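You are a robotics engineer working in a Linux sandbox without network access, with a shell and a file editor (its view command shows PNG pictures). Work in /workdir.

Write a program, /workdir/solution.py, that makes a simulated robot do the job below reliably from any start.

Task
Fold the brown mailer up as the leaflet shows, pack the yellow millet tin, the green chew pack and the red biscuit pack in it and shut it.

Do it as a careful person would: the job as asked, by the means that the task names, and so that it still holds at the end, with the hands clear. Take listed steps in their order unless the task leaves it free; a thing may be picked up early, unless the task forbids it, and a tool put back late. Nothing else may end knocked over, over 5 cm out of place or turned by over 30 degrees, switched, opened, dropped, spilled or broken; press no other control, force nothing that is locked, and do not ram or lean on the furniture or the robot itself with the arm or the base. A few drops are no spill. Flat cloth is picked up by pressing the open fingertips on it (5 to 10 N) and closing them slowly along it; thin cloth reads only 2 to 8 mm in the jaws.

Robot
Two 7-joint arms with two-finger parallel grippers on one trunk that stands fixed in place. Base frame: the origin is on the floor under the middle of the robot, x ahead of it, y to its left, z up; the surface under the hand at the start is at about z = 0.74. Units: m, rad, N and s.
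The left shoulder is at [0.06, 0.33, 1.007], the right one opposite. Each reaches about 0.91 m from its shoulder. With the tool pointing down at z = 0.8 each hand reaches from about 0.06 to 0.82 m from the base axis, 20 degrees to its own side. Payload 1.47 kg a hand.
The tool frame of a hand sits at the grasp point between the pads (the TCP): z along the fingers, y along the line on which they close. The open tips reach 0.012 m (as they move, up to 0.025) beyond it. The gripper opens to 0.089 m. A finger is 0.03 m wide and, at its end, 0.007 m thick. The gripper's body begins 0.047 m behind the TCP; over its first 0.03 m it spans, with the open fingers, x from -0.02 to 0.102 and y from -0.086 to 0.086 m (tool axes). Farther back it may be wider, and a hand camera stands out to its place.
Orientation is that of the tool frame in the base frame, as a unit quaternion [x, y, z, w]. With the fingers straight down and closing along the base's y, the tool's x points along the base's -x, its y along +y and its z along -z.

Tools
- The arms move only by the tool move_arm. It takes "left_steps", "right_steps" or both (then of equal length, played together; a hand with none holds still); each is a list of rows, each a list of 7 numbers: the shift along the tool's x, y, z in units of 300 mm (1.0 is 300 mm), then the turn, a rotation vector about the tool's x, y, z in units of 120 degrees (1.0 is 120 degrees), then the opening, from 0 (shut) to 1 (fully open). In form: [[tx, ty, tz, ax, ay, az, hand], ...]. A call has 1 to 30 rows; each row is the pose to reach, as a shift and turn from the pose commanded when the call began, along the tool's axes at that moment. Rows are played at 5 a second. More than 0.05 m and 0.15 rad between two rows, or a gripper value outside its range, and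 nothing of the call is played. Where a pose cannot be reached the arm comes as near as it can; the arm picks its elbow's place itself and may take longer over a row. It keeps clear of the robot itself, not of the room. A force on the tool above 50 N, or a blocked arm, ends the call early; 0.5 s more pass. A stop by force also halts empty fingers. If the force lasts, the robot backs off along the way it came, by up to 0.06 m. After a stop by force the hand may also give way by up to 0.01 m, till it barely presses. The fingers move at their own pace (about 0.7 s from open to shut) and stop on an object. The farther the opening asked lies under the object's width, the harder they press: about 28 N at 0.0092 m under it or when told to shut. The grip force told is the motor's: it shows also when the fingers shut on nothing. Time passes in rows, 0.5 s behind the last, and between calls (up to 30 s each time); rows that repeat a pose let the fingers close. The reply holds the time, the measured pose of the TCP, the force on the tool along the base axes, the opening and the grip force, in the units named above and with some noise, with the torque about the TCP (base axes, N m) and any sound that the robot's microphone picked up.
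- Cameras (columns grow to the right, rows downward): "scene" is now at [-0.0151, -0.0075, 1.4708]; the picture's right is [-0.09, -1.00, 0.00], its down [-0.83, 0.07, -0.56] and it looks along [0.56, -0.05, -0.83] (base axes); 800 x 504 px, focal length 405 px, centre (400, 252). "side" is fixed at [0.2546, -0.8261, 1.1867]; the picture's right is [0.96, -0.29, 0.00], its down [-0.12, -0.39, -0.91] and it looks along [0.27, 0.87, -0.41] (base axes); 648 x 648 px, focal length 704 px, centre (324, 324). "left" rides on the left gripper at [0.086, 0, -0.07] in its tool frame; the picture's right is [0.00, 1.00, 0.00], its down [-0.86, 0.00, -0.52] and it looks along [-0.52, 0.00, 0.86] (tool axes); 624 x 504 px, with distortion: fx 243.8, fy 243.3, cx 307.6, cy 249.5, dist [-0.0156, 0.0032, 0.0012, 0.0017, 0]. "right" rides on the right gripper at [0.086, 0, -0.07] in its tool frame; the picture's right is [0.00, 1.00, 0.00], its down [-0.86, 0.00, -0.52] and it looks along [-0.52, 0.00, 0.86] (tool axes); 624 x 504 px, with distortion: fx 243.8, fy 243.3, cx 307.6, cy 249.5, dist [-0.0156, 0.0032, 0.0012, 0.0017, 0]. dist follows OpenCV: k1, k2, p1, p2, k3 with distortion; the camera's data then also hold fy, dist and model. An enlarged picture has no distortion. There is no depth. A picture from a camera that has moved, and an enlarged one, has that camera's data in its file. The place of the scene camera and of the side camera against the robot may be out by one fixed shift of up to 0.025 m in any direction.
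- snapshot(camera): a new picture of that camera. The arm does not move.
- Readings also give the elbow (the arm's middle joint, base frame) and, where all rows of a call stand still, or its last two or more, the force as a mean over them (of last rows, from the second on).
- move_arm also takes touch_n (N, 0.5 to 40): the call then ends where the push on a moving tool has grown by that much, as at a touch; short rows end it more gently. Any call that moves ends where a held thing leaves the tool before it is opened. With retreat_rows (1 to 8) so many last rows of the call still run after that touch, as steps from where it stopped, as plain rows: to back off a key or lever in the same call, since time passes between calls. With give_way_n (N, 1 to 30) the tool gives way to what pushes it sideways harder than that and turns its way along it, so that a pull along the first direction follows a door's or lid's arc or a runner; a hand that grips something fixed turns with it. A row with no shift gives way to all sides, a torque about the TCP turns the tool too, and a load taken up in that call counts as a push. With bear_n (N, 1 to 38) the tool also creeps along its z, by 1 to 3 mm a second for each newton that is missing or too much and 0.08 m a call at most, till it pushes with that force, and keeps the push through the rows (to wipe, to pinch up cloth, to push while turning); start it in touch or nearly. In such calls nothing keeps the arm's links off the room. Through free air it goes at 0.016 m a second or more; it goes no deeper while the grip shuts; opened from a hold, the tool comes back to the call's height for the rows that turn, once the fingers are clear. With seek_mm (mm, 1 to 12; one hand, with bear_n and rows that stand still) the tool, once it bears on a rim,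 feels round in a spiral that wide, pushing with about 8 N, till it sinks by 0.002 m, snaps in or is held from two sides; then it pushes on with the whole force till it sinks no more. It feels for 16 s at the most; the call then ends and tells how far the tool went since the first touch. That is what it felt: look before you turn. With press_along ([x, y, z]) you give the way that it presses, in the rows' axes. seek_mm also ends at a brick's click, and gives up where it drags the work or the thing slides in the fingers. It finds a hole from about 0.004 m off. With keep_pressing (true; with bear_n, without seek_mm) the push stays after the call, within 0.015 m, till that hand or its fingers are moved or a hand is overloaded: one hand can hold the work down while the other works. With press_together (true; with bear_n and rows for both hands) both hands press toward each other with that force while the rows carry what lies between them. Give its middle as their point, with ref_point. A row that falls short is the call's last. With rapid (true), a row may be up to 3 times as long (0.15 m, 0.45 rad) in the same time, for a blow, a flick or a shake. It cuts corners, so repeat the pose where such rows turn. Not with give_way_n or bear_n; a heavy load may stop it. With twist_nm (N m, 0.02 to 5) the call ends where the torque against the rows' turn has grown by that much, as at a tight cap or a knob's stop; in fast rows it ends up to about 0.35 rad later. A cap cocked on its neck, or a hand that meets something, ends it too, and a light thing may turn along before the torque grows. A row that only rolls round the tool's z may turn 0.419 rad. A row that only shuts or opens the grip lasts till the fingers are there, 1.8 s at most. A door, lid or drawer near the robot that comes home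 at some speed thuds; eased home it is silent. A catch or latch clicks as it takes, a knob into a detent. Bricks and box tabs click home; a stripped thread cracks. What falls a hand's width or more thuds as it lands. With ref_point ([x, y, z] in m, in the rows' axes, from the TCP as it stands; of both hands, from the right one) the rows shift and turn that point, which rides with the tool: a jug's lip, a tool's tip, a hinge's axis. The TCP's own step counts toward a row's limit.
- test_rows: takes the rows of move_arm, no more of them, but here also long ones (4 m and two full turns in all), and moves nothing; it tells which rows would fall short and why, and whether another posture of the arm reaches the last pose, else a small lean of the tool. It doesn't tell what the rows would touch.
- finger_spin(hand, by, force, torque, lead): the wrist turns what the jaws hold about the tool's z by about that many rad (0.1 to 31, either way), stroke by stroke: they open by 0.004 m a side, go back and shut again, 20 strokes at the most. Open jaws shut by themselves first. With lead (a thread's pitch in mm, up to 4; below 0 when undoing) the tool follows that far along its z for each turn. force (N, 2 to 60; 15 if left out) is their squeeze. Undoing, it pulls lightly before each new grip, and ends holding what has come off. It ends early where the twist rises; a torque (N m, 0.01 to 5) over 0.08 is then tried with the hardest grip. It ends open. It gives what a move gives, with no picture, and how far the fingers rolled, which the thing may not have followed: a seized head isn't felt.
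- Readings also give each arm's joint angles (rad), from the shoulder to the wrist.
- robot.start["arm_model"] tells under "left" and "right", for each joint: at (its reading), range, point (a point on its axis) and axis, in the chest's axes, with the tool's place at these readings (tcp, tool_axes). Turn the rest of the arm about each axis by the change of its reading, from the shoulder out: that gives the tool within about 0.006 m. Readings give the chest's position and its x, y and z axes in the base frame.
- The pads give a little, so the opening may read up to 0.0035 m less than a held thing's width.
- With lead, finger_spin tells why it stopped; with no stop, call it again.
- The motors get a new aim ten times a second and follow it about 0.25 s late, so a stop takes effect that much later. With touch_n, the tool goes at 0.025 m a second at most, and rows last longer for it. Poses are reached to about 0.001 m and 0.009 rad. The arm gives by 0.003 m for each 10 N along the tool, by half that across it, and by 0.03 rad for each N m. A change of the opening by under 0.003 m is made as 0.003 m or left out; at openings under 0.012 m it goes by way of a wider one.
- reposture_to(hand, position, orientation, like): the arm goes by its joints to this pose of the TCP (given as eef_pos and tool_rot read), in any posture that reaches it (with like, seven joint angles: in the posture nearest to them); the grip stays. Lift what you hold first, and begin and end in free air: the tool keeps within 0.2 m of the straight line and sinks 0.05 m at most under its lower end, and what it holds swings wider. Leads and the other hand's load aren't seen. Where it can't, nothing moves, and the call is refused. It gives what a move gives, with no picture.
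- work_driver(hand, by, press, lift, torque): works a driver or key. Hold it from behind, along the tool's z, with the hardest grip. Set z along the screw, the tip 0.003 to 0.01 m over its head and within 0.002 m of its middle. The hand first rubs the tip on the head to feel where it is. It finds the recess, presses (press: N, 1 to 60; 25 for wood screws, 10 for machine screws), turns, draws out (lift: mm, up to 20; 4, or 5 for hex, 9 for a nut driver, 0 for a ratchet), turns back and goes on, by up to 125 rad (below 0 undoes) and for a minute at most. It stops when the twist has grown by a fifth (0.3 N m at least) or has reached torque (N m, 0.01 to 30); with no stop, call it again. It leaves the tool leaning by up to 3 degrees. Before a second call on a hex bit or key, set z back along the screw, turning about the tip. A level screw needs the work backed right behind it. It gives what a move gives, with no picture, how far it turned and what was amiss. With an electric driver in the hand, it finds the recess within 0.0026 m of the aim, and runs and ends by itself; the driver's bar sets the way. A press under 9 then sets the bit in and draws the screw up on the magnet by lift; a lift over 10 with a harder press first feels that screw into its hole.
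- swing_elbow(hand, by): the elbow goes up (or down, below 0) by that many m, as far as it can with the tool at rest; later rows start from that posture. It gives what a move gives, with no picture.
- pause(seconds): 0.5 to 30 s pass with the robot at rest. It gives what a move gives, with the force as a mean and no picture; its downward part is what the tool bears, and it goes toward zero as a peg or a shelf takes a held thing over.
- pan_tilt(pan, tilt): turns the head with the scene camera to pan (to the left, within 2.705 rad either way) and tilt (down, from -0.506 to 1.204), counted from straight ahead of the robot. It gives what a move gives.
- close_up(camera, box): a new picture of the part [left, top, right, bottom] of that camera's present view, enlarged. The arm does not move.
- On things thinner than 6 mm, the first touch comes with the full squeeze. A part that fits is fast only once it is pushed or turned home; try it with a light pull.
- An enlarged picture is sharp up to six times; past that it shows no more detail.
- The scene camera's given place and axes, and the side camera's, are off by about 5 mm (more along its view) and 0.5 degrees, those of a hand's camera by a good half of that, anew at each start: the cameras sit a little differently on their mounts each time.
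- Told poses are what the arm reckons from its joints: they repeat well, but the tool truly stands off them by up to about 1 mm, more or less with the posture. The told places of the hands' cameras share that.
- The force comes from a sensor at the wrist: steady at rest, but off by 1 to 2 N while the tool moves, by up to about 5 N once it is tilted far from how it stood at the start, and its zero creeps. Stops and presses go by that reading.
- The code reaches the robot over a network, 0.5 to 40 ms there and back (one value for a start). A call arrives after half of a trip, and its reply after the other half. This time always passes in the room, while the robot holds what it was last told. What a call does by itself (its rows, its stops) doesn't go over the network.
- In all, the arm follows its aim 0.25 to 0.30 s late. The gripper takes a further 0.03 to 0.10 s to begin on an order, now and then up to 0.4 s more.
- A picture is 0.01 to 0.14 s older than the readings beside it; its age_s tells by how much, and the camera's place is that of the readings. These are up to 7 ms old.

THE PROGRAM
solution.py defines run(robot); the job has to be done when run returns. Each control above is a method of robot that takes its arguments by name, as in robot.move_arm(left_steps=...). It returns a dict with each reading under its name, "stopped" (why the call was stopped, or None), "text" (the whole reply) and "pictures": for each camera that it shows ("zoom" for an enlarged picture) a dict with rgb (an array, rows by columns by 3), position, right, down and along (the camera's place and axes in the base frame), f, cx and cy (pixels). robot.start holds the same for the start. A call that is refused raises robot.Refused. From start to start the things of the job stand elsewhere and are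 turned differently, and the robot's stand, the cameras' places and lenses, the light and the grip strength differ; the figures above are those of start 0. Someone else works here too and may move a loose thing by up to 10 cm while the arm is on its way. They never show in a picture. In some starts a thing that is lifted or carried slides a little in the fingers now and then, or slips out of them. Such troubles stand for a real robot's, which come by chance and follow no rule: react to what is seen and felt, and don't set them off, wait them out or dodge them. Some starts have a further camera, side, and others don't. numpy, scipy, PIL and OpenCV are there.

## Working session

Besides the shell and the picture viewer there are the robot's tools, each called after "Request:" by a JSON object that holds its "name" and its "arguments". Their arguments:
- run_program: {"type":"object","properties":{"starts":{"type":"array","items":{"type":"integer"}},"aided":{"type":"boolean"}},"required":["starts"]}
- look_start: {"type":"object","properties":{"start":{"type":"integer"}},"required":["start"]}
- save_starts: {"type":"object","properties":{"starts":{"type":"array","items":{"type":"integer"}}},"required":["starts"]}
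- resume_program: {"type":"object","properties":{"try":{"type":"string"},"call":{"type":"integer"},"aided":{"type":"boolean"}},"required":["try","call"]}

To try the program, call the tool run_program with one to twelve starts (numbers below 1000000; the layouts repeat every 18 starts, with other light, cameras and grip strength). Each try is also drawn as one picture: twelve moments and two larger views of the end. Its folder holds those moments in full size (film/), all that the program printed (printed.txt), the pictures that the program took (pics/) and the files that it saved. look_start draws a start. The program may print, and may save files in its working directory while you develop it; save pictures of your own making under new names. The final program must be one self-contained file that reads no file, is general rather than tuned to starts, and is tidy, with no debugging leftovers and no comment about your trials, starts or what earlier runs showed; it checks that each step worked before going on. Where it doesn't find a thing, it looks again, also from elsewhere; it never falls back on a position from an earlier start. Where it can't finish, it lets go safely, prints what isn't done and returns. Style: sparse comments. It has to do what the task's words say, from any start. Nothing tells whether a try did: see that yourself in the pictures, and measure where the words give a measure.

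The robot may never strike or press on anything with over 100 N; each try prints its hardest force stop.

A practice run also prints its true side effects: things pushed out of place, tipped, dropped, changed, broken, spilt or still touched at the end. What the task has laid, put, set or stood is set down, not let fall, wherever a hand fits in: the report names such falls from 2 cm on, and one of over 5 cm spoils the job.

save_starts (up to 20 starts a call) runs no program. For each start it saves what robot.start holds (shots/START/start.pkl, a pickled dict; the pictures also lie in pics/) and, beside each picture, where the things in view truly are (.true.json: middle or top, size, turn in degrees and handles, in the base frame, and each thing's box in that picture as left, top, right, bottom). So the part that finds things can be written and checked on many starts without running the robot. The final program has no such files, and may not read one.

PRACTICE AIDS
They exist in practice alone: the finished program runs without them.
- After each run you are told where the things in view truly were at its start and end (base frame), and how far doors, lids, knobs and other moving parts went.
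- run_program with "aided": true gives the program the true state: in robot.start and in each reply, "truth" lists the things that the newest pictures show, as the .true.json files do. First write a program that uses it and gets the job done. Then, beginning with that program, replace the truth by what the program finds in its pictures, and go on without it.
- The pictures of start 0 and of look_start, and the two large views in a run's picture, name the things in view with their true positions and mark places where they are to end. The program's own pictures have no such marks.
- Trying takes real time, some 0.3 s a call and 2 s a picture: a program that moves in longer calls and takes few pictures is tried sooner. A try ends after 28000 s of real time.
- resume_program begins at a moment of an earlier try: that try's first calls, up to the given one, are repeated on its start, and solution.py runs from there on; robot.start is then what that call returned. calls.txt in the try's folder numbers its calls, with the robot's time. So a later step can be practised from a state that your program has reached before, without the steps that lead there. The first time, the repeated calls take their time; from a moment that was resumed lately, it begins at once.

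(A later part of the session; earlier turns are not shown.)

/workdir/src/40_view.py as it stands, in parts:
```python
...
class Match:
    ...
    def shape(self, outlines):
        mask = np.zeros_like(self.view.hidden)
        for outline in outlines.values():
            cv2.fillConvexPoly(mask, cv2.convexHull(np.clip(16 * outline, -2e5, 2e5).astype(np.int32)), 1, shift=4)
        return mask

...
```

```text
truly, parts that move: brown mailer right front ear turns from 90 (shut) to 0 (open) degrees: -0 at the start, -14.2 to 168.7 on the way, 89.5 at the end; brown mailer left wall top turns from 90 (shut) to 0 (open) degrees: -0 at the start, -0.6 to 94.4 on the way, 89.6 at the end; brown mailer left inner wall turns from 90 (shut) to 0 (open) degrees: 0 at the start, 0 to 109.6 on the way, 89.8 at the end; brown mailer left outer wall turns from 90 (shut) to 0 (open) degrees: -0 at the start, -0 to 90.4 on the way, 89.6 at the end; brown mailer left back ear turns from 90 (shut) to 0 (open) degrees: 0 at the start, -13.4 to 160.1 on the way, 89.5 at the end; brown mailer front wall turns from 90 (shut) to 0 (open) degrees: 0 at the start, 0 to 144 on the way, 89.2 at the end; brown mailer left front ear turns from 90 (shut) to 0 (open) degrees: -0 at the start, -14.2 to 167.4 on the way, 89.5 at the end; brown mailer right outer wall turns from 90 (shut) to 0 (open) degrees: -0 at the start, -0 to 90.4 on the way, 89.6 at the end
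The mailer is folded, packed and shut.

start 402: the program ran to its end; ended at 817 s after 419 calls; force stops 0; side effects: none; picture: runs/083_start402/film.png
truly, at the start (base frame, m): brown mailer middle [0.512, -0.15, 0.741], turned -119.0 degrees; yellow millet tin middle [0.728, 0.05, 0.748], turned -129.0 degrees; brown mailer inside top [0.516, -0.152, 0.743], turned -119.0 degrees; green chew pack middle [0.38, -0.453, 0.748], turned 158.0 degrees; red biscuit pack middle [0.556, -0.489, 0.748], turned 130.0 degrees; brown mailer right inner wall middle [0.415, -0.329, 0.741], turned to 0.0 degrees (shut 90.0, open 0.0); brown mailer left front ear middle [0.493, -0.002, 0.741], turned to -0.0 degrees (shut 90.0, open 0.0); brown mailer right wall top middle [0.432, -0.297, 0.741], turned to -0.0 degrees (shut 90.0, open 0.0); brown mailer right outer wall middle [0.449, -0.265, 0.741], turned to -0.0 degrees (shut 90.0, open 0.0); brown mailer right back ear middle [0.532, -0.298, 0.742], turned to -0.0 degrees (shut 90.0, open 0.0); brown mailer left outer wall middle [0.575, -0.035, 0.741], turned to -0.0 degrees (shut 90.0, open 0.0); brown mailer front wall middle [0.434, -0.107, 0.741], turned to 0.0 degrees (shut 90.0, open 0.0); brown mailer left wall top middle [0.593, -0.003, 0.741], turned to -0.0 degrees (shut 90.0, open 0.0); brown mailer left inner wall middle [0.61, 0.029, 0.741], turned to -0.0 degrees (shut 90.0, open 0.0); brown mailer right front ear middle [0.377, -0.213, 0.741], turned to -0.0 degrees (shut 90.0, open 0.0); brown mailer right lid wing middle [0.615, -0.333, 0.742], turned to 0.0 degrees (shut 90.0, open 0.0)
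truly, at the end (base frame, m): brown mailer middle [0.509, 0.001, 0.741], turned -89.0 degrees; yellow millet tin middle [0.508, 0.055, 0.751], turned 59.0 degrees; brown mailer inside top [0.513, 0.001, 0.743], turned -89.0 degrees; green chew pack middle [0.508, -0.058, 0.751], turned 1.0 degrees; red biscuit pack middle [0.508, -0.007, 0.751], turned 0.0 degrees; brown mailer right wall top middle [0.511, -0.094, 0.808], turned to 90.1 degrees (shut 90.0, open 0.0); brown mailer left wall top middle [0.506, 0.096, 0.808], turned to 90.3 degrees (shut 90.0, open 0.0); brown mailer right front ear middle [0.479, -0.095, 0.773], turned to 89.5 degrees (shut 90.0, open 0.0); brown mailer right outer wall middle [0.511, -0.097, 0.775], turned to 89.6 degrees (shut 90.0, open 0.0); brown mailer right lid wing middle [0.511, -0.086, 0.782], turned to 89.9 degrees (shut 90.0, open 0.0); brown mailer right inner wall middle [0.511, -0.09, 0.775], turned to 89.2 degrees (shut 90.0, open 0.0); brown mailer left front ear middle [0.474, 0.096, 0.773], turned to 89.5 degrees (shut 90.0, open 0.0); brown mailer left outer wall middle [0.506, 0.1, 0.775], turned to 89.6 degrees (shut 90.0, open 0.0); brown mailer left lid wing middle [0.507, 0.088, 0.782], turned to 90.1 degrees (shut 90.0, open 0.0); brown mailer left inner wall middle [0.506, 0.093, 0.775], turned to 89.1 degrees (shut 90.0, open 0.0); brown mailer right back ear middle [0.542, -0.093, 0.773], turned to 89.5 degrees (shut 90.0, open 0.0)
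truly, parts that move: brown mailer right inner wall turns from 90 (shut) to 0 (open) degrees: 0 at the start, -0.1 to 107.9 on the way, 89.2 at the end; brown mailer left front ear turns from 90 (shut) to 0 (open) degrees: -0 at the start, -15.2 to 166.4 on the way, 89.5 at the end; brown mailer right wall top turns from 90 (shut) to 0 (open) degrees: -0 at the start, -0 to 99.4 on the way, 90.1 at the end; brown mailer right outer wall turns from 90 (shut) to 0 (open) degrees: -0 at the start, -0.1 to 90.4 on the way, 89.6 at the end; brown mailer right back ear turns from 90 (shut) to 0 (open) degrees: -0 at the start, -12.8 to 159.6 on the way, 89.5 at the end; brown mailer left outer wall turns from 90 (shut) to 0 (open) degrees: -0 at the start, -0 to 90.4 on the way, 89.6 at the end; brown mailer front wall turns from 90 (shut) to 0 (open) degrees: 0 at the start, 0 to 144.5 on the way, 89.2 at the end; brown mailer left wall top turns from 90 (shut) to 0 (open) degrees: -0 at the start, -0.6 to 93.8 on the way, 90.3 at the end
The mailer is folded, packed and shut.

start 403: the program ran to its end; ended at 826 s after 443 calls; force stops 0; side effects: none; picture: runs/083_start403/film.png
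truly, at the start (base frame, m): brown mailer middle [0.515, -0.006, 0.741], turned -66.0 degrees; yellow millet tin middle [0.573, 0.291, 0.748], turned -142.0 degrees; brown mailer inside top [0.519, -0.004, 0.743], turned -66.0 degrees; green chew pack middle [0.472, -0.36, 0.748], turned 119.0 degrees; red biscuit pack middle [0.747, -0.187, 0.748], turned 3.0 degrees; brown mailer right front ear middle [0.484, -0.152, 0.741], turned to -0.0 degrees (shut 90.0, open 0.0); brown mailer left inner wall middle [0.432, 0.18, 0.741], turned to 0.0 degrees (shut 90.0, open 0.0); brown mailer left wall top middle [0.447, 0.147, 0.741], turned to 0.0 degrees (shut 90.0, open 0.0); brown mailer left outer wall middle [0.462, 0.114, 0.741], turned to -0.0 degrees (shut 90.0, open 0.0); brown mailer left front ear middle [0.386, 0.068, 0.741], turned to -0.0 degrees (shut 90.0, open 0.0); brown mailer left back ear middle [0.547, 0.14, 0.741], turned to 0.0 degrees (shut 90.0, open 0.0); brown mailer front wall middle [0.434, -0.042, 0.741], turned to 0.0 degrees (shut 90.0, open 0.0); brown mailer right wall top middle [0.584, -0.159, 0.741], turned to 0.0 degrees (shut 90.0, open 0.0); brown mailer right outer wall middle [0.569, -0.126, 0.741], turned to -0.0 degrees (shut 90.0, open 0.0); brown mailer right inner wall middle [0.598, -0.192, 0.741], turned to 0.0 degrees (shut 90.0, open 0.0); brown mailer left lid wing middle [0.632, 0.168, 0.741], turned to 0.0 degrees (shut 90.0, open 0.0)
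truly, at the end (base frame, m): brown mailer middle [0.514, -0.003, 0.741], turned -89.0 degrees; yellow millet tin middle [0.516, 0.05, 0.751], turned 37.0 degrees; brown mailer inside top [0.518, -0.003, 0.743], turned -89.0 degrees; green chew pack middle [0.516, -0.061, 0.751], turned 180.0 degrees; red biscuit pack middle [0.514, -0.01, 0.751], turned 180.0 degrees; brown mailer right wall top middle [0.515, -0.098, 0.807], turned to 91.2 degrees (shut 90.0, open 0.0); brown mailer left wall top middle [0.513, 0.093, 0.808], turned to 89.7 degrees (shut 90.0, open 0.0); brown mailer right front ear middle [0.483, -0.098, 0.773], turned to 89.5 degrees (shut 90.0, open 0.0); brown mailer right outer wall middle [0.515, -0.101, 0.775], turned to 89.6 degrees (shut 90.0, open 0.0); brown mailer right lid wing middle [0.516, -0.09, 0.782], turned to 90.2 degrees (shut 90.0, open 0.0); brown mailer right inner wall middle [0.515, -0.094, 0.775], turned to 88.2 degrees (shut 90.0, open 0.0); brown mailer left front ear middle [0.481, 0.092, 0.773], turned to 89.5 degrees (shut 90.0, open 0.0); brown mailer right back ear middle [0.546, -0.097, 0.773], turned to 89.5 degrees (shut 90.0, open 0.0); brown mailer left outer wall middle [0.513, 0.096, 0.775], turned to 89.6 degrees (shut 90.0, open 0.0); brown mailer left lid wing middle [0.514, 0.085, 0.782], turned to 89.4 degrees (shut 90.0, open 0.0); brown mailer left inner wall middle [0.513, 0.089, 0.775], turned to 89.7 degrees (shut 90.0, open 0.0)
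truly, parts that move: brown mailer right front ear turns from 90 (shut) to 0 (open) degrees: -0 at the start, -8.4 to 168.4 on the way, 89.5 at the end; brown mailer left inner wall turns from 90 (shut) to 0 (open) degrees: 0 at the start, 0 to 109.2 on the way, 89.7 at the end; brown mailer left wall top turns from 90 (shut) to 0 (open) degrees: 0 at the start, -0.6 to 97.6 on the way, 89.7 at the end; brown mailer left outer wall turns from 90 (shut) to 0 (open) degrees: -0 at the start, -0 to 90.4 on the way, 89.6 at the end; brown mailer left front ear turns from 90 (shut) to 0 (open) degrees: -0 at the start, -8.4 to 167.4 on the way, 89.5 at the end; brown mailer left back ear turns from 90 (shut) to 0 (open) degrees: 0 at the start, -15.3 to 159.6 on the way, 89.5 at the end; brown mailer front wall turns from 90 (shut) to 0 (open) degrees: 0 at the start, 0 to 141.4 on the way, 89.2 at the end; brown mailer right wall top turns from 90 (shut) to 0 (open) degrees: 0 at the start, 0 to 99.4 on the way, 91.2 at the end
The mailer is folded, packed and shut.

start 404: the program ran to its end; ended at 826 s after 434 calls; force stops 0; side effects: none; picture: runs/083_start404/film.png
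truly, at the start (base frame, m): brown mailer middle [0.523, 0.06, 0.741], turned -113.0 degrees; yellow millet tin middle [0.472, 0.36, 0.748], turned -4.0 degrees; brown mailer inside top [0.527, 0.058, 0.743], turned -113.0 degrees; green chew pack middle [0.633, -0.251, 0.748], turned -168.0 degrees; red biscuit pack middle [0.712, -0.283, 0.748], turned -92.0 degrees; brown mailer front wall middle [0.441, 0.095, 0.741], turned to 0.0 degrees (shut 90.0, open 0.0); brown mailer right inner wall middle [0.443, -0.128, 0.741], turned to 0.0 degrees (shut 90.0, open 0.0); brown mailer left front ear middle [0.489, 0.205, 0.741], turned to -0.0 degrees (shut 90.0, open 0.0); brown mailer right wall top middle [0.457, -0.095, 0.741], turned to 0.0 degrees (shut 90.0, open 0.0); brown mailer right outer wall middle [0.471, -0.061, 0.741], turned to -0.0 degrees (shut 90.0, open 0.0); brown mailer left outer wall middle [0.575, 0.181, 0.741], turned to -0.0 degrees (shut 90.0, open 0.0); brown mailer left wall top middle [0.589, 0.214, 0.741], turned to 0.0 degrees (shut 90.0, open 0.0); brown mailer right front ear middle [0.395, -0.016, 0.741], turned to -0.0 degrees (shut 90.0, open 0.0); brown mailer right back ear middle [0.557, -0.085, 0.741], turned to 0.0 degrees (shut 90.0, open 0.0); brown mailer left inner wall middle [0.603, 0.247, 0.741], turned to 0.0 degrees (shut 90.0, open 0.0); brown mailer back wall middle [0.605, 0.024, 0.741], turned to -0.0 degrees (shut 90.0, open 0.0)
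truly, at the end (base frame, m): brown mailer middle [0.51, -0.001, 0.741], turned -89.0 degrees; yellow millet tin middle [0.504, 0.052, 0.751], turned 171.0 degrees; brown mailer inside top [0.514, -0.001, 0.743], turned -89.0 degrees; green chew pack middle [0.511, -0.061, 0.751], turned 1.0 degrees; red biscuit pack middle [0.508, -0.009, 0.751], turned 0.0 degrees; brown mailer right wall top middle [0.512, -0.096, 0.808], turned to 89.8 degrees (shut 90.0, open 0.0); brown mailer left wall top middle [0.509, 0.094, 0.808], turned to 89.0 degrees (shut 90.0, open 0.0); brown mailer right front ear middle [0.48, -0.097, 0.773], turned to 89.5 degrees (shut 90.0, open 0.0); brown mailer right outer wall middle [0.512, -0.1, 0.775], turned to 89.6 degrees (shut 90.0, open 0.0); brown mailer right lid wing middle [0.512, -0.088, 0.783], turned to 90.2 degrees (shut 90.0, open 0.0); brown mailer right inner wall middle [0.512, -0.093, 0.775], turned to 89.5 degrees (shut 90.0, open 0.0); brown mailer left front ear middle [0.477, 0.093, 0.773], turned to 89.5 degrees (shut 90.0, open 0.0); brown mailer left outer wall middle [0.508, 0.097, 0.775], turned to 89.6 degrees (shut 90.0, open 0.0); brown mailer left lid wing middle [0.509, 0.086, 0.783], turned to 90.1 degrees (shut 90.0, open 0.0); brown mailer right back ear middle [0.543, -0.096, 0.773], turned to 89.5 degrees (shut 90.0, open 0.0); brown mailer left inner wall middle [0.509, 0.09, 0.775], turned to 90.4 degrees (shut 90.0, open 0.0)
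truly, parts that move: brown mailer front wall turns from 90 (shut) to 0 (open) degrees: 0 at the start, 0 to 142.3 on the way, 89.2 at the end; brown mailer right inner wall turns from 90 (shut) to 0 (open) degrees: 0 at the start, 0 to 107.9 on the way, 89.5 at the end; brown mailer left front ear turns from 90 (shut) to 0 (open) degrees: -0 at the start, -10.2 to 168.3 on the way, 89.5 at the end; brown mailer right wall top turns from 90 (shut) to 0 (open) degrees: 0 at the start, 0 to 99.4 on the way, 89.8 at the end; brown mailer right outer wall turns from 90 (shut) to 0 (open) degrees: -0 at the start, -0 to 90.4 on the way, 89.6 at the end; brown mailer left outer wall turns from 90 (shut) to 0 (open) degrees: -0 at the start, -0 to 90.4 on the way, 89.6 at the end; brown mailer left wall top turns from 90 (shut) to 0 (open) degrees: 0 at the start, -0.6 to 94.6 on the way, 89 at the end; brown mailer right front ear turns from 90 (shut) to 0 (open) degrees: -0 at the start, -10.2 to 166.9 on the way, 89.5 at the end
The mailer is folded, packed and shut.

start 405: the program ran to its end; ended at 873 s after 445 calls; force stops 0; side effects: none; picture: runs/083_start405/film.png
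truly, at the start (base frame, m): brown mailer middle [0.621, -0.06, 0.741], turned 107.0 degrees; yellow millet tin middle [0.528, 0.264, 0.748], turned -130.0 degrees; brown mailer inside top [0.617, -0.062, 0.743], turned 107.0 degrees; green chew pack middle [0.514, -0.427, 0.748], turned -33.0 degrees; red biscuit pack middle [0.63, -0.379, 0.748], turned 61.0 degrees; brown mailer left lid wing middle [0.485, -0.22, 0.741], turned to 0.0 degrees (shut 90.0, open 0.0); brown mailer left back ear middle [0.573, -0.201, 0.741], turned to 0.0 degrees (shut 90.0, open 0.0); brown mailer tuck flap middle [0.371, -0.138, 0.741], turned to -0.0 degrees (shut 90.0, open 0.0); brown mailer right lid wing middle [0.418, -0.007, 0.741], turned to 0.0 degrees (shut 90.0, open 0.0); brown mailer lid middle [0.452, -0.113, 0.741], turned to -0.0 degrees (shut 90.0, open 0.0); brown mailer left inner wall middle [0.682, -0.255, 0.741], turned to 0.0 degrees (shut 90.0, open 0.0); brown mailer left wall top middle [0.671, -0.221, 0.741], turned to 0.0 degrees (shut 90.0, open 0.0); brown mailer right back ear middle [0.501, 0.028, 0.741], turned to 0.0 degrees (shut 90.0, open 0.0); brown mailer left outer wall middle [0.66, -0.186, 0.741], turned to -0.0 degrees (shut 90.0, open 0.0); brown mailer back wall middle [0.536, -0.087, 0.741], turned to -0.0 degrees (shut 90.0, open 0.0); brown mailer right wall top middle [0.571, 0.1, 0.741], turned to 0.0 degrees (shut 90.0, open 0.0)
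truly, at the end (base frame, m): brown mailer middle [0.509, -0.003, 0.741], turned -90.0 degrees; yellow millet tin middle [0.515, 0.051, 0.751], turned 47.0 degrees; brown mailer inside top [0.513, -0.003, 0.743], turned -90.0 degrees; green chew pack middle [0.512, -0.063, 0.751], turned 179.0 degrees; red biscuit pack middle [0.511, -0.011, 0.751], turned 179.0 degrees; brown mailer right wall top middle [0.509, -0.098, 0.807], turned to 90.6 degrees (shut 90.0, open 0.0); brown mailer left wall top middle [0.509, 0.092, 0.808], turned to 88.7 degrees (shut 90.0, open 0.0); brown mailer right front ear middle [0.478, -0.098, 0.773], turned to 89.5 degrees (shut 90.0, open 0.0); brown mailer right outer wall middle [0.509, -0.101, 0.775], turned to 89.6 degrees (shut 90.0, open 0.0); brown mailer right lid wing middle [0.51, -0.09, 0.783], turned to 90.2 degrees (shut 90.0, open 0.0); brown mailer right inner wall middle [0.509, -0.094, 0.775], turned to 88.8 degrees (shut 90.0, open 0.0); brown mailer left front ear middle [0.477, 0.092, 0.773], turned to 89.5 degrees (shut 90.0, open 0.0); brown mailer right back ear middle [0.54, -0.098, 0.773], turned to 89.5 degrees (shut 90.0, open 0.0); brown mailer left outer wall middle [0.509, 0.096, 0.775], turned to 89.6 degrees (shut 90.0, open 0.0); brown mailer left lid wing middle [0.509, 0.084, 0.783], turned to 89.7 degrees (shut 90.0, open 0.0); brown mailer left inner wall middle [0.509, 0.089, 0.775], turned to 90.7 degrees (shut 90.0, open 0.0)
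truly, parts that move: brown mailer left lid wing turns from 90 (shut) to 0 (open) degrees: 0 at the start, -0.1 to 172 on the way, 89.7 at the end; brown mailer left back ear turns from 90 (shut) to 0 (open) degrees: 0 at the start, -13.1 to 161 on the way, 89.5 at the end; brown mailer tuck flap turns from 90 (shut) to 0 (open) degrees: -0 at the start, -0 to 114.6 on the way, 90.4 at the end; brown mailer right lid wing turns from 90 (shut) to 0 (open) degrees: 0 at the start, -1.3 to 172 on the way, 90.2 at the end; brown mailer lid turns from 90 (shut) to 0 (open) degrees: -0 at the start, -4.2 to 89.3 on the way, 89.3 at the end; brown mailer left inner wall turns from 90 (shut) to 0 (open) degrees: 0 at the start, 0 to 109.6 on the way, 90.7 at the end; brown mailer left wall top turns from 90 (shut) to 0 (open) degrees: 0 at the start, -0.6 to 91.7 on the way, 88.7 at the end; brown mailer right back ear turns from 90 (shut) to 0 (open) degrees: 0 at the start, -13.1 to 160 on the way, 89.5 at the end
The mailer is folded, packed and shut.

start 406: the program ran to its end; ended at 773 s after 410 calls; force stops 0; side effects: none; picture: runs/083_start406/film.png
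truly, at the start (base frame, m): brown mailer middle [0.442, -0.078, 0.741], turned -70.0 degrees; yellow millet tin middle [0.678, 0.356, 0.748], turned 87.0 degrees; brown mailer inside top [0.446, -0.077, 0.743], turned -70.0 degrees; green chew pack middle [0.648, -0.248, 0.748], turned 0.0 degrees; red biscuit pack middle [0.603, -0.378, 0.748], turned 39.0 degrees; brown mailer left inner wall middle [0.372, 0.113, 0.741], turned to 0.0 degrees (shut 90.0, open 0.0); brown mailer left wall top middle [0.384, 0.079, 0.741], turned to 0.0 degrees (shut 90.0, open 0.0); brown mailer left back ear middle [0.484, 0.065, 0.741], turned to 0.0 degrees (shut 90.0, open 0.0); brown mailer left outer wall middle [0.397, 0.045, 0.741], turned to -0.0 degrees (shut 90.0, open 0.0); brown mailer right inner wall middle [0.512, -0.27, 0.741], turned to 0.0 degrees (shut 90.0, open 0.0); brown mailer right wall top middle [0.5, -0.236, 0.741], turned to 0.0 degrees (shut 90.0, open 0.0); brown mailer left lid wing middle [0.571, 0.087, 0.741], turned to 0.0 degrees (shut 90.0, open 0.0); brown mailer right outer wall middle [0.487, -0.202, 0.741], turned to -0.0 degrees (shut 90.0, open 0.0); brown mailer right front ear middle [0.401, -0.221, 0.741], turned to -0.0 degrees (shut 90.0, open 0.0); brown mailer left front ear middle [0.318, 0.004, 0.741], turned to -0.0 degrees (shut 90.0, open 0.0); brown mailer back wall middle [0.526, -0.047, 0.741], turned to -0.0 degrees (shut 90.0, open 0.0)
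truly, at the end (base frame, m): brown mailer middle [0.509, 0.001, 0.741], turned -90.0 degrees; yellow millet tin middle [0.502, 0.054, 0.751], turned -95.0 degrees; brown mailer inside top [0.513, 0.001, 0.743], turned -90.0 degrees; green chew pack middle [0.509, -0.059, 0.751], turned 180.0 degrees; red biscuit pack middle [0.508, -0.007, 0.751], turned 180.0 degrees; brown mailer right wall top middle [0.509, -0.094, 0.807], turned to 90.6 degrees (shut 90.0, open 0.0); brown mailer left wall top middle [0.509, 0.096, 0.807], turned to 90.5 degrees (shut 90.0, open 0.0); brown mailer right front ear middle [0.477, -0.094, 0.773], turned to 89.5 degrees (shut 90.0, open 0.0); brown mailer right outer wall middle [0.509, -0.097, 0.775], turned to 89.6 degrees (shut 90.0, open 0.0); brown mailer right lid wing middle [0.509, -0.086, 0.783], turned to 89.8 degrees (shut 90.0, open 0.0); brown mailer right inner wall middle [0.509, -0.09, 0.775], turned to 88.7 degrees (shut 90.0, open 0.0); brown mailer left front ear middle [0.477, 0.096, 0.773], turned to 89.5 degrees (shut 90.0, open 0.0); brown mailer left outer wall middle [0.509, 0.1, 0.775], turned to 89.6 degrees (shut 90.0, open 0.0); brown mailer left lid wing middle [0.509, 0.088, 0.783], turned to 89.8 degrees (shut 90.0, open 0.0); brown mailer right back ear middle [0.54, -0.094, 0.773], turned to 89.5 degrees (shut 90.0, open 0.0); brown mailer left inner wall middle [0.509, 0.093, 0.775], turned to 88.9 degrees (shut 90.0, open 0.0)
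truly, parts that move: brown mailer left inner wall turns from 90 (shut) to 0 (open) degrees: 0 at the start, 0 to 109.2 on the way, 88.9 at the end; brown mailer left wall top turns from 90 (shut) to 0 (open) degrees: 0 at the start, -0.6 to 93.8 on the way, 90.5 at the end; brown mailer left back ear turns from 90 (shut) to 0 (open) degrees: 0 at the start, -11.3 to 159.4 on the way, 89.5 at the end; brown mailer left outer wall turns from 90 (shut) to 0 (open) degrees: -0 at the start, -0 to 90.4 on the way, 89.6 at the end; brown mailer right inner wall turns from 90 (shut) to 0 (open) degrees: 0 at the start, -0.1 to 107.4 on the way, 88.7 at the end; brown mailer right wall top turns from 90 (shut) to 0 (open) degrees: 0 at the start, 0 to 99.4 on the way, 90.6 at the end; brown mailer left lid wing turns from 90 (shut) to 0 (open) degrees: 0 at the start, 0 to 172 on the way, 89.8 at the end; brown mailer right outer wall turns from 90 (shut) to 0 (open) degrees: -0 at the start, -0 to 90.4 on the way, 89.6 at the end
The mailer is folded, packed and shut.

start 407: the program ran to its end; ended at 847 s after 449 calls; force stops 0; side effects: none; picture: runs/083_start407/film.png
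truly, at the start (base frame, m): brown mailer middle [0.44, 0.008, 0.741], turned -55.0 degrees; yellow millet tin middle [0.463, 0.267, 0.748], turned 148.0 degrees; brown mailer inside top [0.443, 0.01, 0.743], turned -55.0 degrees; green chew pack middle [0.627, -0.217, 0.748], turned 3.0 degrees; red biscuit pack middle [0.607, -0.368, 0.748], turned -84.0 degrees; brown mailer left back ear middle [0.444, 0.156, 0.741], turned to 0.0 degrees (shut 90.0, open 0.0); brown mailer left outer wall middle [0.365, 0.116, 0.741], turned to -0.0 degrees (shut 90.0, open 0.0); brown mailer back wall middle [0.514, 0.058, 0.741], turned to -0.0 degrees (shut 90.0, open 0.0); brown mailer left wall top middle [0.345, 0.146, 0.741], turned to 0.0 degrees (shut 90.0, open 0.0); brown mailer left lid wing middle [0.523, 0.2, 0.741], turned to 0.0 degrees (shut 90.0, open 0.0); brown mailer left inner wall middle [0.324, 0.175, 0.741], turned to 0.0 degrees (shut 90.0, open 0.0); brown mailer lid middle [0.586, 0.108, 0.741], turned to -0.0 degrees (shut 90.0, open 0.0); brown mailer right inner wall middle [0.555, -0.16, 0.741], turned to 0.0 degrees (shut 90.0, open 0.0); brown mailer left front ear middle [0.299, 0.057, 0.741], turned to -0.0 degrees (shut 90.0, open 0.0); brown mailer right wall top middle [0.535, -0.131, 0.741], turned to 0.0 degrees (shut 90.0, open 0.0); brown mailer front wall middle [0.366, -0.043, 0.741], turned to 0.0 degrees (shut 90.0, open 0.0)
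truly, at the end (base frame, m): brown mailer middle [0.498, 0.001, 0.741], turned -90.0 degrees; yellow millet tin middle [0.502, 0.053, 0.751], turned -31.0 degrees; brown mailer inside top [0.502, 0.001, 0.743], turned -90.0 degrees; green chew pack middle [0.494, -0.06, 0.751], turned 178.0 degrees; red biscuit pack middle [0.496, -0.009, 0.751], turned 0.0 degrees; brown mailer right wall top middle [0.499, -0.094, 0.807], turned to 90.9 degrees (shut 90.0, open 0.0); brown mailer left wall top middle [0.497, 0.096, 0.808], turned to 88.9 degrees (shut 90.0, open 0.0); brown mailer right front ear middle [0.467, -0.094, 0.773], turned to 89.5 degrees (shut 90.0, open 0.0); brown mailer right outer wall middle [0.499, -0.097, 0.775], turned to 89.6 degrees (shut 90.0, open 0.0); brown mailer right lid wing middle [0.499, -0.086, 0.782], turned to 90.1 degrees (shut 90.0, open 0.0); brown mailer right inner wall middle [0.498, -0.09, 0.775], turned to 88.4 degrees (shut 90.0, open 0.0); brown mailer left front ear middle [0.465, 0.096, 0.773], turned to 89.5 degrees (shut 90.0, open 0.0); brown mailer left outer wall middle [0.497, 0.1, 0.775], turned to 89.6 degrees (shut 90.0, open 0.0); brown mailer left lid wing middle [0.498, 0.088, 0.782], turned to 89.8 degrees (shut 90.0, open 0.0); brown mailer right back ear middle [0.529, -0.094, 0.773], turned to 89.5 degrees (shut 90.0, open 0.0); brown mailer left inner wall middle [0.497, 0.093, 0.775], turned to 90.5 degrees (shut 90.0, open 0.0)
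truly, parts that move: brown mailer left back ear turns from 90 (shut) to 0 (open) degrees: 0 at the start, -13.6 to 159.8 on the way, 89.5 at the end; brown mailer left outer wall turns from 90 (shut) to 0 (open) degrees: -0 at the start, -0.1 to 90.4 on the way, 89.6 at the end; brown mailer back wall turns from 90 (shut) to 0 (open) degrees: -0 at the start, -0 to 143.5 on the way, 91.1 at the end; brown mailer left wall top turns from 90 (shut) to 0 (open) degrees: 0 at the start, -0.6 to 89.9 on the way, 88.9 at the end; brown mailer left lid wing turns from 90 (shut) to 0 (open) degrees: 0 at the start, -0.4 to 172 on the way, 89.8 at the end; brown mailer left inner wall turns from 90 (shut) to 0 (open) degrees: 0 at the start, 0 to 108.7 on the way, 90.5 at the end; brown mailer lid turns from 90 (shut) to 0 (open) degrees: -0 at the start, -3.8 to 89.5 on the way, 89.5 at the end; brown mailer right inner wall turns from 90 (shut) to 0 (open) degrees: 0 at the start, -0.1 to 107.1 on the way, 88.4 at the end
The mailer is folded, packed and shut.

start 408: the program ran to its end; ended at 839 s after 435 calls; force stops 0; side effects: none; picture: runs/083_start408/film.png
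truly, at the start (base frame, m): brown mailer middle [0.462, 0.098, 0.741], turned -92.0 degrees; yellow millet tin middle [0.645, 0.335, 0.748], turned 94.0 degrees; brown mailer inside top [0.466, 0.097, 0.743], turned -92.0 degrees; green chew pack middle [0.524, -0.31, 0.748], turned -95.0 degrees; red biscuit pack middle [0.674, -0.142, 0.748], turned -121.0 degrees; brown mailer left outer wall middle [0.467, 0.229, 0.741], turned to -0.0 degrees (shut 90.0, open 0.0); brown mailer left front ear middle [0.379, 0.221, 0.741], turned to -0.0 degrees (shut 90.0, open 0.0); brown mailer front wall middle [0.373, 0.101, 0.741], turned to 0.0 degrees (shut 90.0, open 0.0); brown mailer left wall top middle [0.469, 0.265, 0.741], turned to 0.0 degrees (shut 90.0, open 0.0); brown mailer right inner wall middle [0.454, -0.106, 0.741], turned to 0.0 degrees (shut 90.0, open 0.0); brown mailer left back ear middle [0.555, 0.214, 0.741], turned to 0.0 degrees (shut 90.0, open 0.0); brown mailer back wall middle [0.552, 0.094, 0.741], turned to -0.0 degrees (shut 90.0, open 0.0); brown mailer left inner wall middle [0.47, 0.301, 0.741], turned to 0.0 degrees (shut 90.0, open 0.0); brown mailer right wall top middle [0.455, -0.07, 0.741], turned to 0.0 degrees (shut 90.0, open 0.0); brown mailer right outer wall middle [0.457, -0.034, 0.741], turned to -0.0 degrees (shut 90.0, open 0.0); brown mailer right front ear middle [0.369, -0.019, 0.741], turned to -0.0 degrees (shut 90.0, open 0.0)
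truly, at the end (base frame, m): brown mailer middle [0.508, 0.001, 0.741], turned -90.0 degrees; yellow millet tin middle [0.51, 0.052, 0.751], turned -99.0 degrees; brown mailer inside top [0.512, 0.001, 0.743], turned -90.0 degrees; green chew pack middle [0.506, -0.06, 0.751], turned -1.0 degrees; red biscuit pack middle [0.508, -0.008, 0.751], turned -2.0 degrees; brown mailer right wall top middle [0.507, -0.094, 0.807], turned to 90.6 degrees (shut 90.0, open 0.0); brown mailer left wall top middle [0.509, 0.097, 0.808], turned to 88.7 degrees (shut 90.0, open 0.0); brown mailer right front ear middle [0.475, -0.093, 0.773], turned to 89.5 degrees (shut 90.0, open 0.0); brown mailer right outer wall middle [0.507, -0.097, 0.775], turned to 89.6 degrees (shut 90.0, open 0.0); brown mailer right lid wing middle [0.508, -0.086, 0.782], turned to 90.0 degrees (shut 90.0, open 0.0); brown mailer right inner wall middle [0.507, -0.09, 0.775], turned to 88.8 degrees (shut 90.0, open 0.0); brown mailer left front ear middle [0.477, 0.097, 0.773], turned to 89.5 degrees (shut 90.0, open 0.0); brown mailer left outer wall middle [0.509, 0.1, 0.775], turned to 89.6 degrees (shut 90.0, open 0.0); brown mailer left lid wing middle [0.509, 0.089, 0.782], turned to 89.6 degrees (shut 90.0, open 0.0); brown mailer right back ear middle [0.538, -0.094, 0.773], turned to 89.5 degrees (shut 90.0, open 0.0); brown mailer left inner wall middle [0.509, 0.093, 0.775], turned to 90.7 degrees (shut 90.0, open 0.0)
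truly, parts that move: brown mailer left outer wall turns from 90 (shut) to 0 (open) degrees: -0 at the start, -0 to 90.4 on the way, 89.6 at the end; brown mailer left front ear turns from 90 (shut) to 0 (open) degrees: -0 at the start, -14.3 to 167.7 on the way, 89.5 at the end; brown mailer front wall turns from 90 (shut) to 0 (open) degrees: 0 at the start, 0 to 143.9 on the way, 89.2 at the end; brown mailer left wall top turns from 90 (shut) to 0 (open) degrees: 0 at the start, -0.6 to 90 on the way, 88.7 at the end; brown mailer right inner wall turns from 90 (shut) to 0 (open) degrees: 0 at the start, -0.1 to 109.7 on the way, 88.8 at the end; brown mailer left back ear turns from 90 (shut) to 0 (open) degrees: 0 at the start, -14.5 to 158.7 on the way, 89.5 at the end; brown mailer back wall turns from 90 (shut) to 0 (open) degrees: -0 at the start, -0 to 143.9 on the way, 91.2 at the end; brown mailer left inner wall turns from 90 (shut) to 0 (open) degrees: 0 at the start, 0 to 109.7 on the way, 90.7 at the end
The mailer is folded, packed and shut.

start 409: the program ran to its end; ended at 867 s after 451 calls; force stops 0; side effects: none; picture: runs/083_start409/film.png
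truly, at the start (base frame, m): brown mailer middle [0.467, -0.12, 0.741], turned -88.0 degrees; yellow millet tin middle [0.666, 0.159, 0.748], turned 112.0 degrees; brown mailer inside top [0.471, -0.12, 0.743], turned -88.0 degrees; green chew pack middle [0.511, -0.449, 0.748], turned 156.0 degrees; red biscuit pack middle [0.633, -0.32, 0.748], turned -28.0 degrees; brown mailer left wall top middle [0.462, 0.048, 0.741], turned to 0.0 degrees (shut 90.0, open 0.0); brown mailer left inner wall middle [0.461, 0.084, 0.741], turned to 0.0 degrees (shut 90.0, open 0.0); brown mailer left outer wall middle [0.463, 0.012, 0.741], turned to -0.0 degrees (shut 90.0, open 0.0); brown mailer left front ear middle [0.376, -0.002, 0.741], turned to -0.0 degrees (shut 90.0, open 0.0); brown mailer left back ear middle [0.552, 0.003, 0.741], turned to 0.0 degrees (shut 90.0, open 0.0); brown mailer right inner wall middle [0.474, -0.323, 0.741], turned to 0.0 degrees (shut 90.0, open 0.0); brown mailer right wall top middle [0.472, -0.288, 0.741], turned to 0.0 degrees (shut 90.0, open 0.0); brown mailer left lid wing middle [0.641, -0.003, 0.741], turned to 0.0 degrees (shut 90.0, open 0.0); brown mailer front wall middle [0.378, -0.122, 0.741], turned to 0.0 degrees (shut 90.0, open 0.0); brown mailer back wall middle [0.557, -0.117, 0.741], turned to -0.0 degrees (shut 90.0, open 0.0); brown mailer right outer wall middle [0.471, -0.251, 0.741], turned to -0.0 degrees (shut 90.0, open 0.0)
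truly, at the end (base frame, m): brown mailer middle [0.505, 0.0, 0.741], turned -89.0 degrees; yellow millet tin middle [0.506, 0.057, 0.751], turned -68.0 degrees; brown mailer inside top [0.509, 0.0, 0.743], turned -89.0 degrees; green chew pack middle [0.508, -0.064, 0.751], turned 3.0 degrees; red biscuit pack middle [0.506, -0.009, 0.751], turned -179.0 degrees; brown mailer right wall top middle [0.506, -0.095, 0.808], turned to 89.9 degrees (shut 90.0, open 0.0); brown mailer left wall top middle [0.503, 0.095, 0.808], turned to 87.6 degrees (shut 90.0, open 0.0); brown mailer right front ear middle [0.475, -0.095, 0.773], turned to 89.5 degrees (shut 90.0, open 0.0); brown mailer right outer wall middle [0.506, -0.098, 0.775], turned to 89.6 degrees (shut 90.0, open 0.0); brown mailer right lid wing middle [0.507, -0.087, 0.782], turned to 90.2 degrees (shut 90.0, open 0.0); brown mailer right inner wall middle [0.506, -0.091, 0.775], turned to 89.4 degrees (shut 90.0, open 0.0); brown mailer left front ear middle [0.471, 0.095, 0.773], turned to 89.5 degrees (shut 90.0, open 0.0); brown mailer left outer wall middle [0.503, 0.099, 0.775], turned to 89.6 degrees (shut 90.0, open 0.0); brown mailer left lid wing middle [0.504, 0.087, 0.782], turned to 89.8 degrees (shut 90.0, open 0.0); brown mailer right back ear middle [0.537, -0.094, 0.773], turned to 89.5 degrees (shut 90.0, open 0.0); brown mailer left inner wall middle [0.503, 0.092, 0.775], turned to 91.8 degrees (shut 90.0, open 0.0)
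truly, parts that move: brown mailer left wall top turns from 90 (shut) to 0 (open) degrees: 0 at the start, -0.6 to 88.9 on the way, 87.6 at the end; brown mailer left inner wall turns from 90 (shut) to 0 (open) degrees: 0 at the start, 0 to 109.7 on the way, 91.8 at the end; brown mailer left outer wall turns from 90 (shut) to 0 (open) degrees: -0 at the start, -0.1 to 90.4 on the way, 89.6 at the end; brown mailer left front ear turns from 90 (shut) to 0 (open) degrees: -0 at the start, -7.5 to 168.6 on the way, 89.5 at the end; brown mailer left back ear turns from 90 (shut) to 0 (open) degrees: 0 at the start, -14.1 to 158.4 on the way, 89.5 at the end; brown mailer right inner wall turns from 90 (shut) to 0 (open) degrees: 0 at the start, 0 to 109.4 on the way, 89.4 at the end; brown mailer right wall top turns from 90 (shut) to 0 (open) degrees: 0 at the start, 0 to 99.4 on the way, 89.9 at the end; brown mailer left lid wing turns from 90 (shut) to 0 (open) degrees: 0 at the start, 0 to 172 on the way, 89.8 at the end
creasing the long walls: out of reach
The mailer is folded, packed and shut.

start 410: the program ran to its end; ended at 852 s after 449 calls; force stops 0; side effects: none; picture: runs/083_start410/film.png
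truly, at the start (base frame, m): brown mailer middle [0.541, 0.049, 0.741], turned -20.0 degrees; yellow millet tin middle [0.503, 0.408, 0.748], turned 16.0 degrees; brown mailer inside top [0.542, 0.053, 0.743], turned -20.0 degrees; green chew pack middle [0.591, -0.259, 0.748], turned 139.0 degrees; red biscuit pack middle [0.686, -0.194, 0.748], turned 99.0 degrees; brown mailer left lid wing middle [0.496, 0.254, 0.741], turned to 0.0 degrees (shut 90.0, open 0.0); brown mailer left back ear middle [0.458, 0.173, 0.741], turned to 0.0 degrees (shut 90.0, open 0.0); brown mailer left wall top middle [0.383, 0.106, 0.741], turned to 0.0 degrees (shut 90.0, open 0.0); brown mailer left inner wall middle [0.349, 0.118, 0.741], turned to 0.0 degrees (shut 90.0, open 0.0); brown mailer left outer wall middle [0.417, 0.093, 0.741], turned to -0.0 degrees (shut 90.0, open 0.0); brown mailer lid middle [0.601, 0.216, 0.741], turned to -0.0 degrees (shut 90.0, open 0.0); brown mailer back wall middle [0.571, 0.134, 0.741], turned to -0.0 degrees (shut 90.0, open 0.0); brown mailer tuck flap middle [0.629, 0.296, 0.741], turned to -0.0 degrees (shut 90.0, open 0.0); brown mailer left front ear middle [0.398, 0.007, 0.741], turned to -0.0 degrees (shut 90.0, open 0.0); brown mailer right lid wing middle [0.706, 0.179, 0.741], turned to 0.0 degrees (shut 90.0, open 0.0); brown mailer front wall middle [0.511, -0.035, 0.741], turned to 0.0 degrees (shut 90.0, open 0.0)
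truly, at the end (base frame, m): brown mailer middle [0.508, 0.0, 0.741], turned -89.0 degrees; yellow millet tin middle [0.506, 0.057, 0.751], turned -171.0 degrees; brown mailer inside top [0.512, 0.0, 0.743], turned -89.0 degrees; green chew pack middle [0.504, -0.064, 0.751], turned 0.0 degrees; red biscuit pack middle [0.505, -0.008, 0.751], turned -180.0 degrees; brown mailer right wall top middle [0.508, -0.095, 0.808], turned to 90.1 degrees (shut 90.0, open 0.0); brown mailer left wall top middle [0.507, 0.096, 0.808], turned to 88.9 degrees (shut 90.0, open 0.0); brown mailer right front ear middle [0.477, -0.095, 0.773], turned to 89.5 degrees (shut 90.0, open 0.0); brown mailer right outer wall middle [0.508, -0.098, 0.775], turned to 89.6 degrees (shut 90.0, open 0.0); brown mailer right lid wing middle [0.509, -0.086, 0.781], turned to 90.4 degrees (shut 90.0, open 0.0); brown mailer right inner wall middle [0.508, -0.091, 0.775], turned to 89.3 degrees (shut 90.0, open 0.0); brown mailer left front ear middle [0.475, 0.095, 0.773], turned to 89.5 degrees (shut 90.0, open 0.0); brown mailer left outer wall middle [0.507, 0.099, 0.775], turned to 89.6 degrees (shut 90.0, open 0.0); brown mailer left lid wing middle [0.508, 0.088, 0.781], turned to 89.4 degrees (shut 90.0, open 0.0); brown mailer right back ear middle [0.539, -0.094, 0.773], turned to 89.5 degrees (shut 90.0, open 0.0); brown mailer left inner wall middle [0.507, 0.092, 0.775], turned to 90.4 degrees (shut 90.0, open 0.0)
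truly, parts that move: brown mailer left lid wing turns from 90 (shut) to 0 (open) degrees: 0 at the start, 0 to 171.6 on the way, 89.4 at the end; brown mailer left back ear turns from 90 (shut) to 0 (open) degrees: 0 at the start, -13.3 to 159.2 on the way, 89.5 at the end; brown mailer left wall top turns from 90 (shut) to 0 (open) degrees: 0 at the start, -0.6 to 96.4 on the way, 88.9 at the end; brown mailer left inner wall turns from 90 (shut) to 0 (open) degrees: 0 at the start, 0 to 109.4 on the way, 90.4 at the end; brown mailer left outer wall turns from 90 (shut) to 0 (open) degrees: -0 at the start, -0 to 90.4 on the way, 89.6 at the end; brown mailer lid turns from 90 (shut) to 0 (open) degrees: -0 at the start, -4.6 to 90.6 on the way, 90.6 at the end; brown mailer back wall turns from 90 (shut) to 0 (open) degrees: -0 at the start, -0 to 143.3 on the way, 91.1 at the end; brown mailer tuck flap turns from 90 (shut) to 0 (open) degrees: -0 at the start, -0 to 113.5 on the way, 89 at the end
The mailer is folded, packed and shut.
```

```bash
cd /workdir; ls runs/083_start400/film; ls runs/083_start400/pics | tail -6; python3 - <<'E'
import cv2,glob,numpy as np
ims=[]
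for d in sorted(glob.glob('/workdir/runs/083_*')):
    z=sorted(glob.glob(d+'/pics/*_right.png'))[-1]
    im=cv2.imread(z); h,w=im.shape[:2]
    im=cv2.resize(im[90:390,140:480],(340,300)); cv2.putText(im,d[-3:],(4,20),0,0.7,(0,255,255),2); ims.append(im)
cv2.imwrite('/workdir/pics/ends083.png',np.vstack([np.hstack(ims[i:i+4]) for i in range(0,12,4)]))
E
```

```text
00_0s.png
01_33s.png
02_63s.png
03_97s.png
04_143s.png
05_202s.png
06_282s.png
07_397s.png
08_551s.png
09_644s.png
10_757s.png
11_844s.png
478_zoom.json
478_zoom.png
495_zoom.json
495_zoom.png
498_right.json
498_right.png
```

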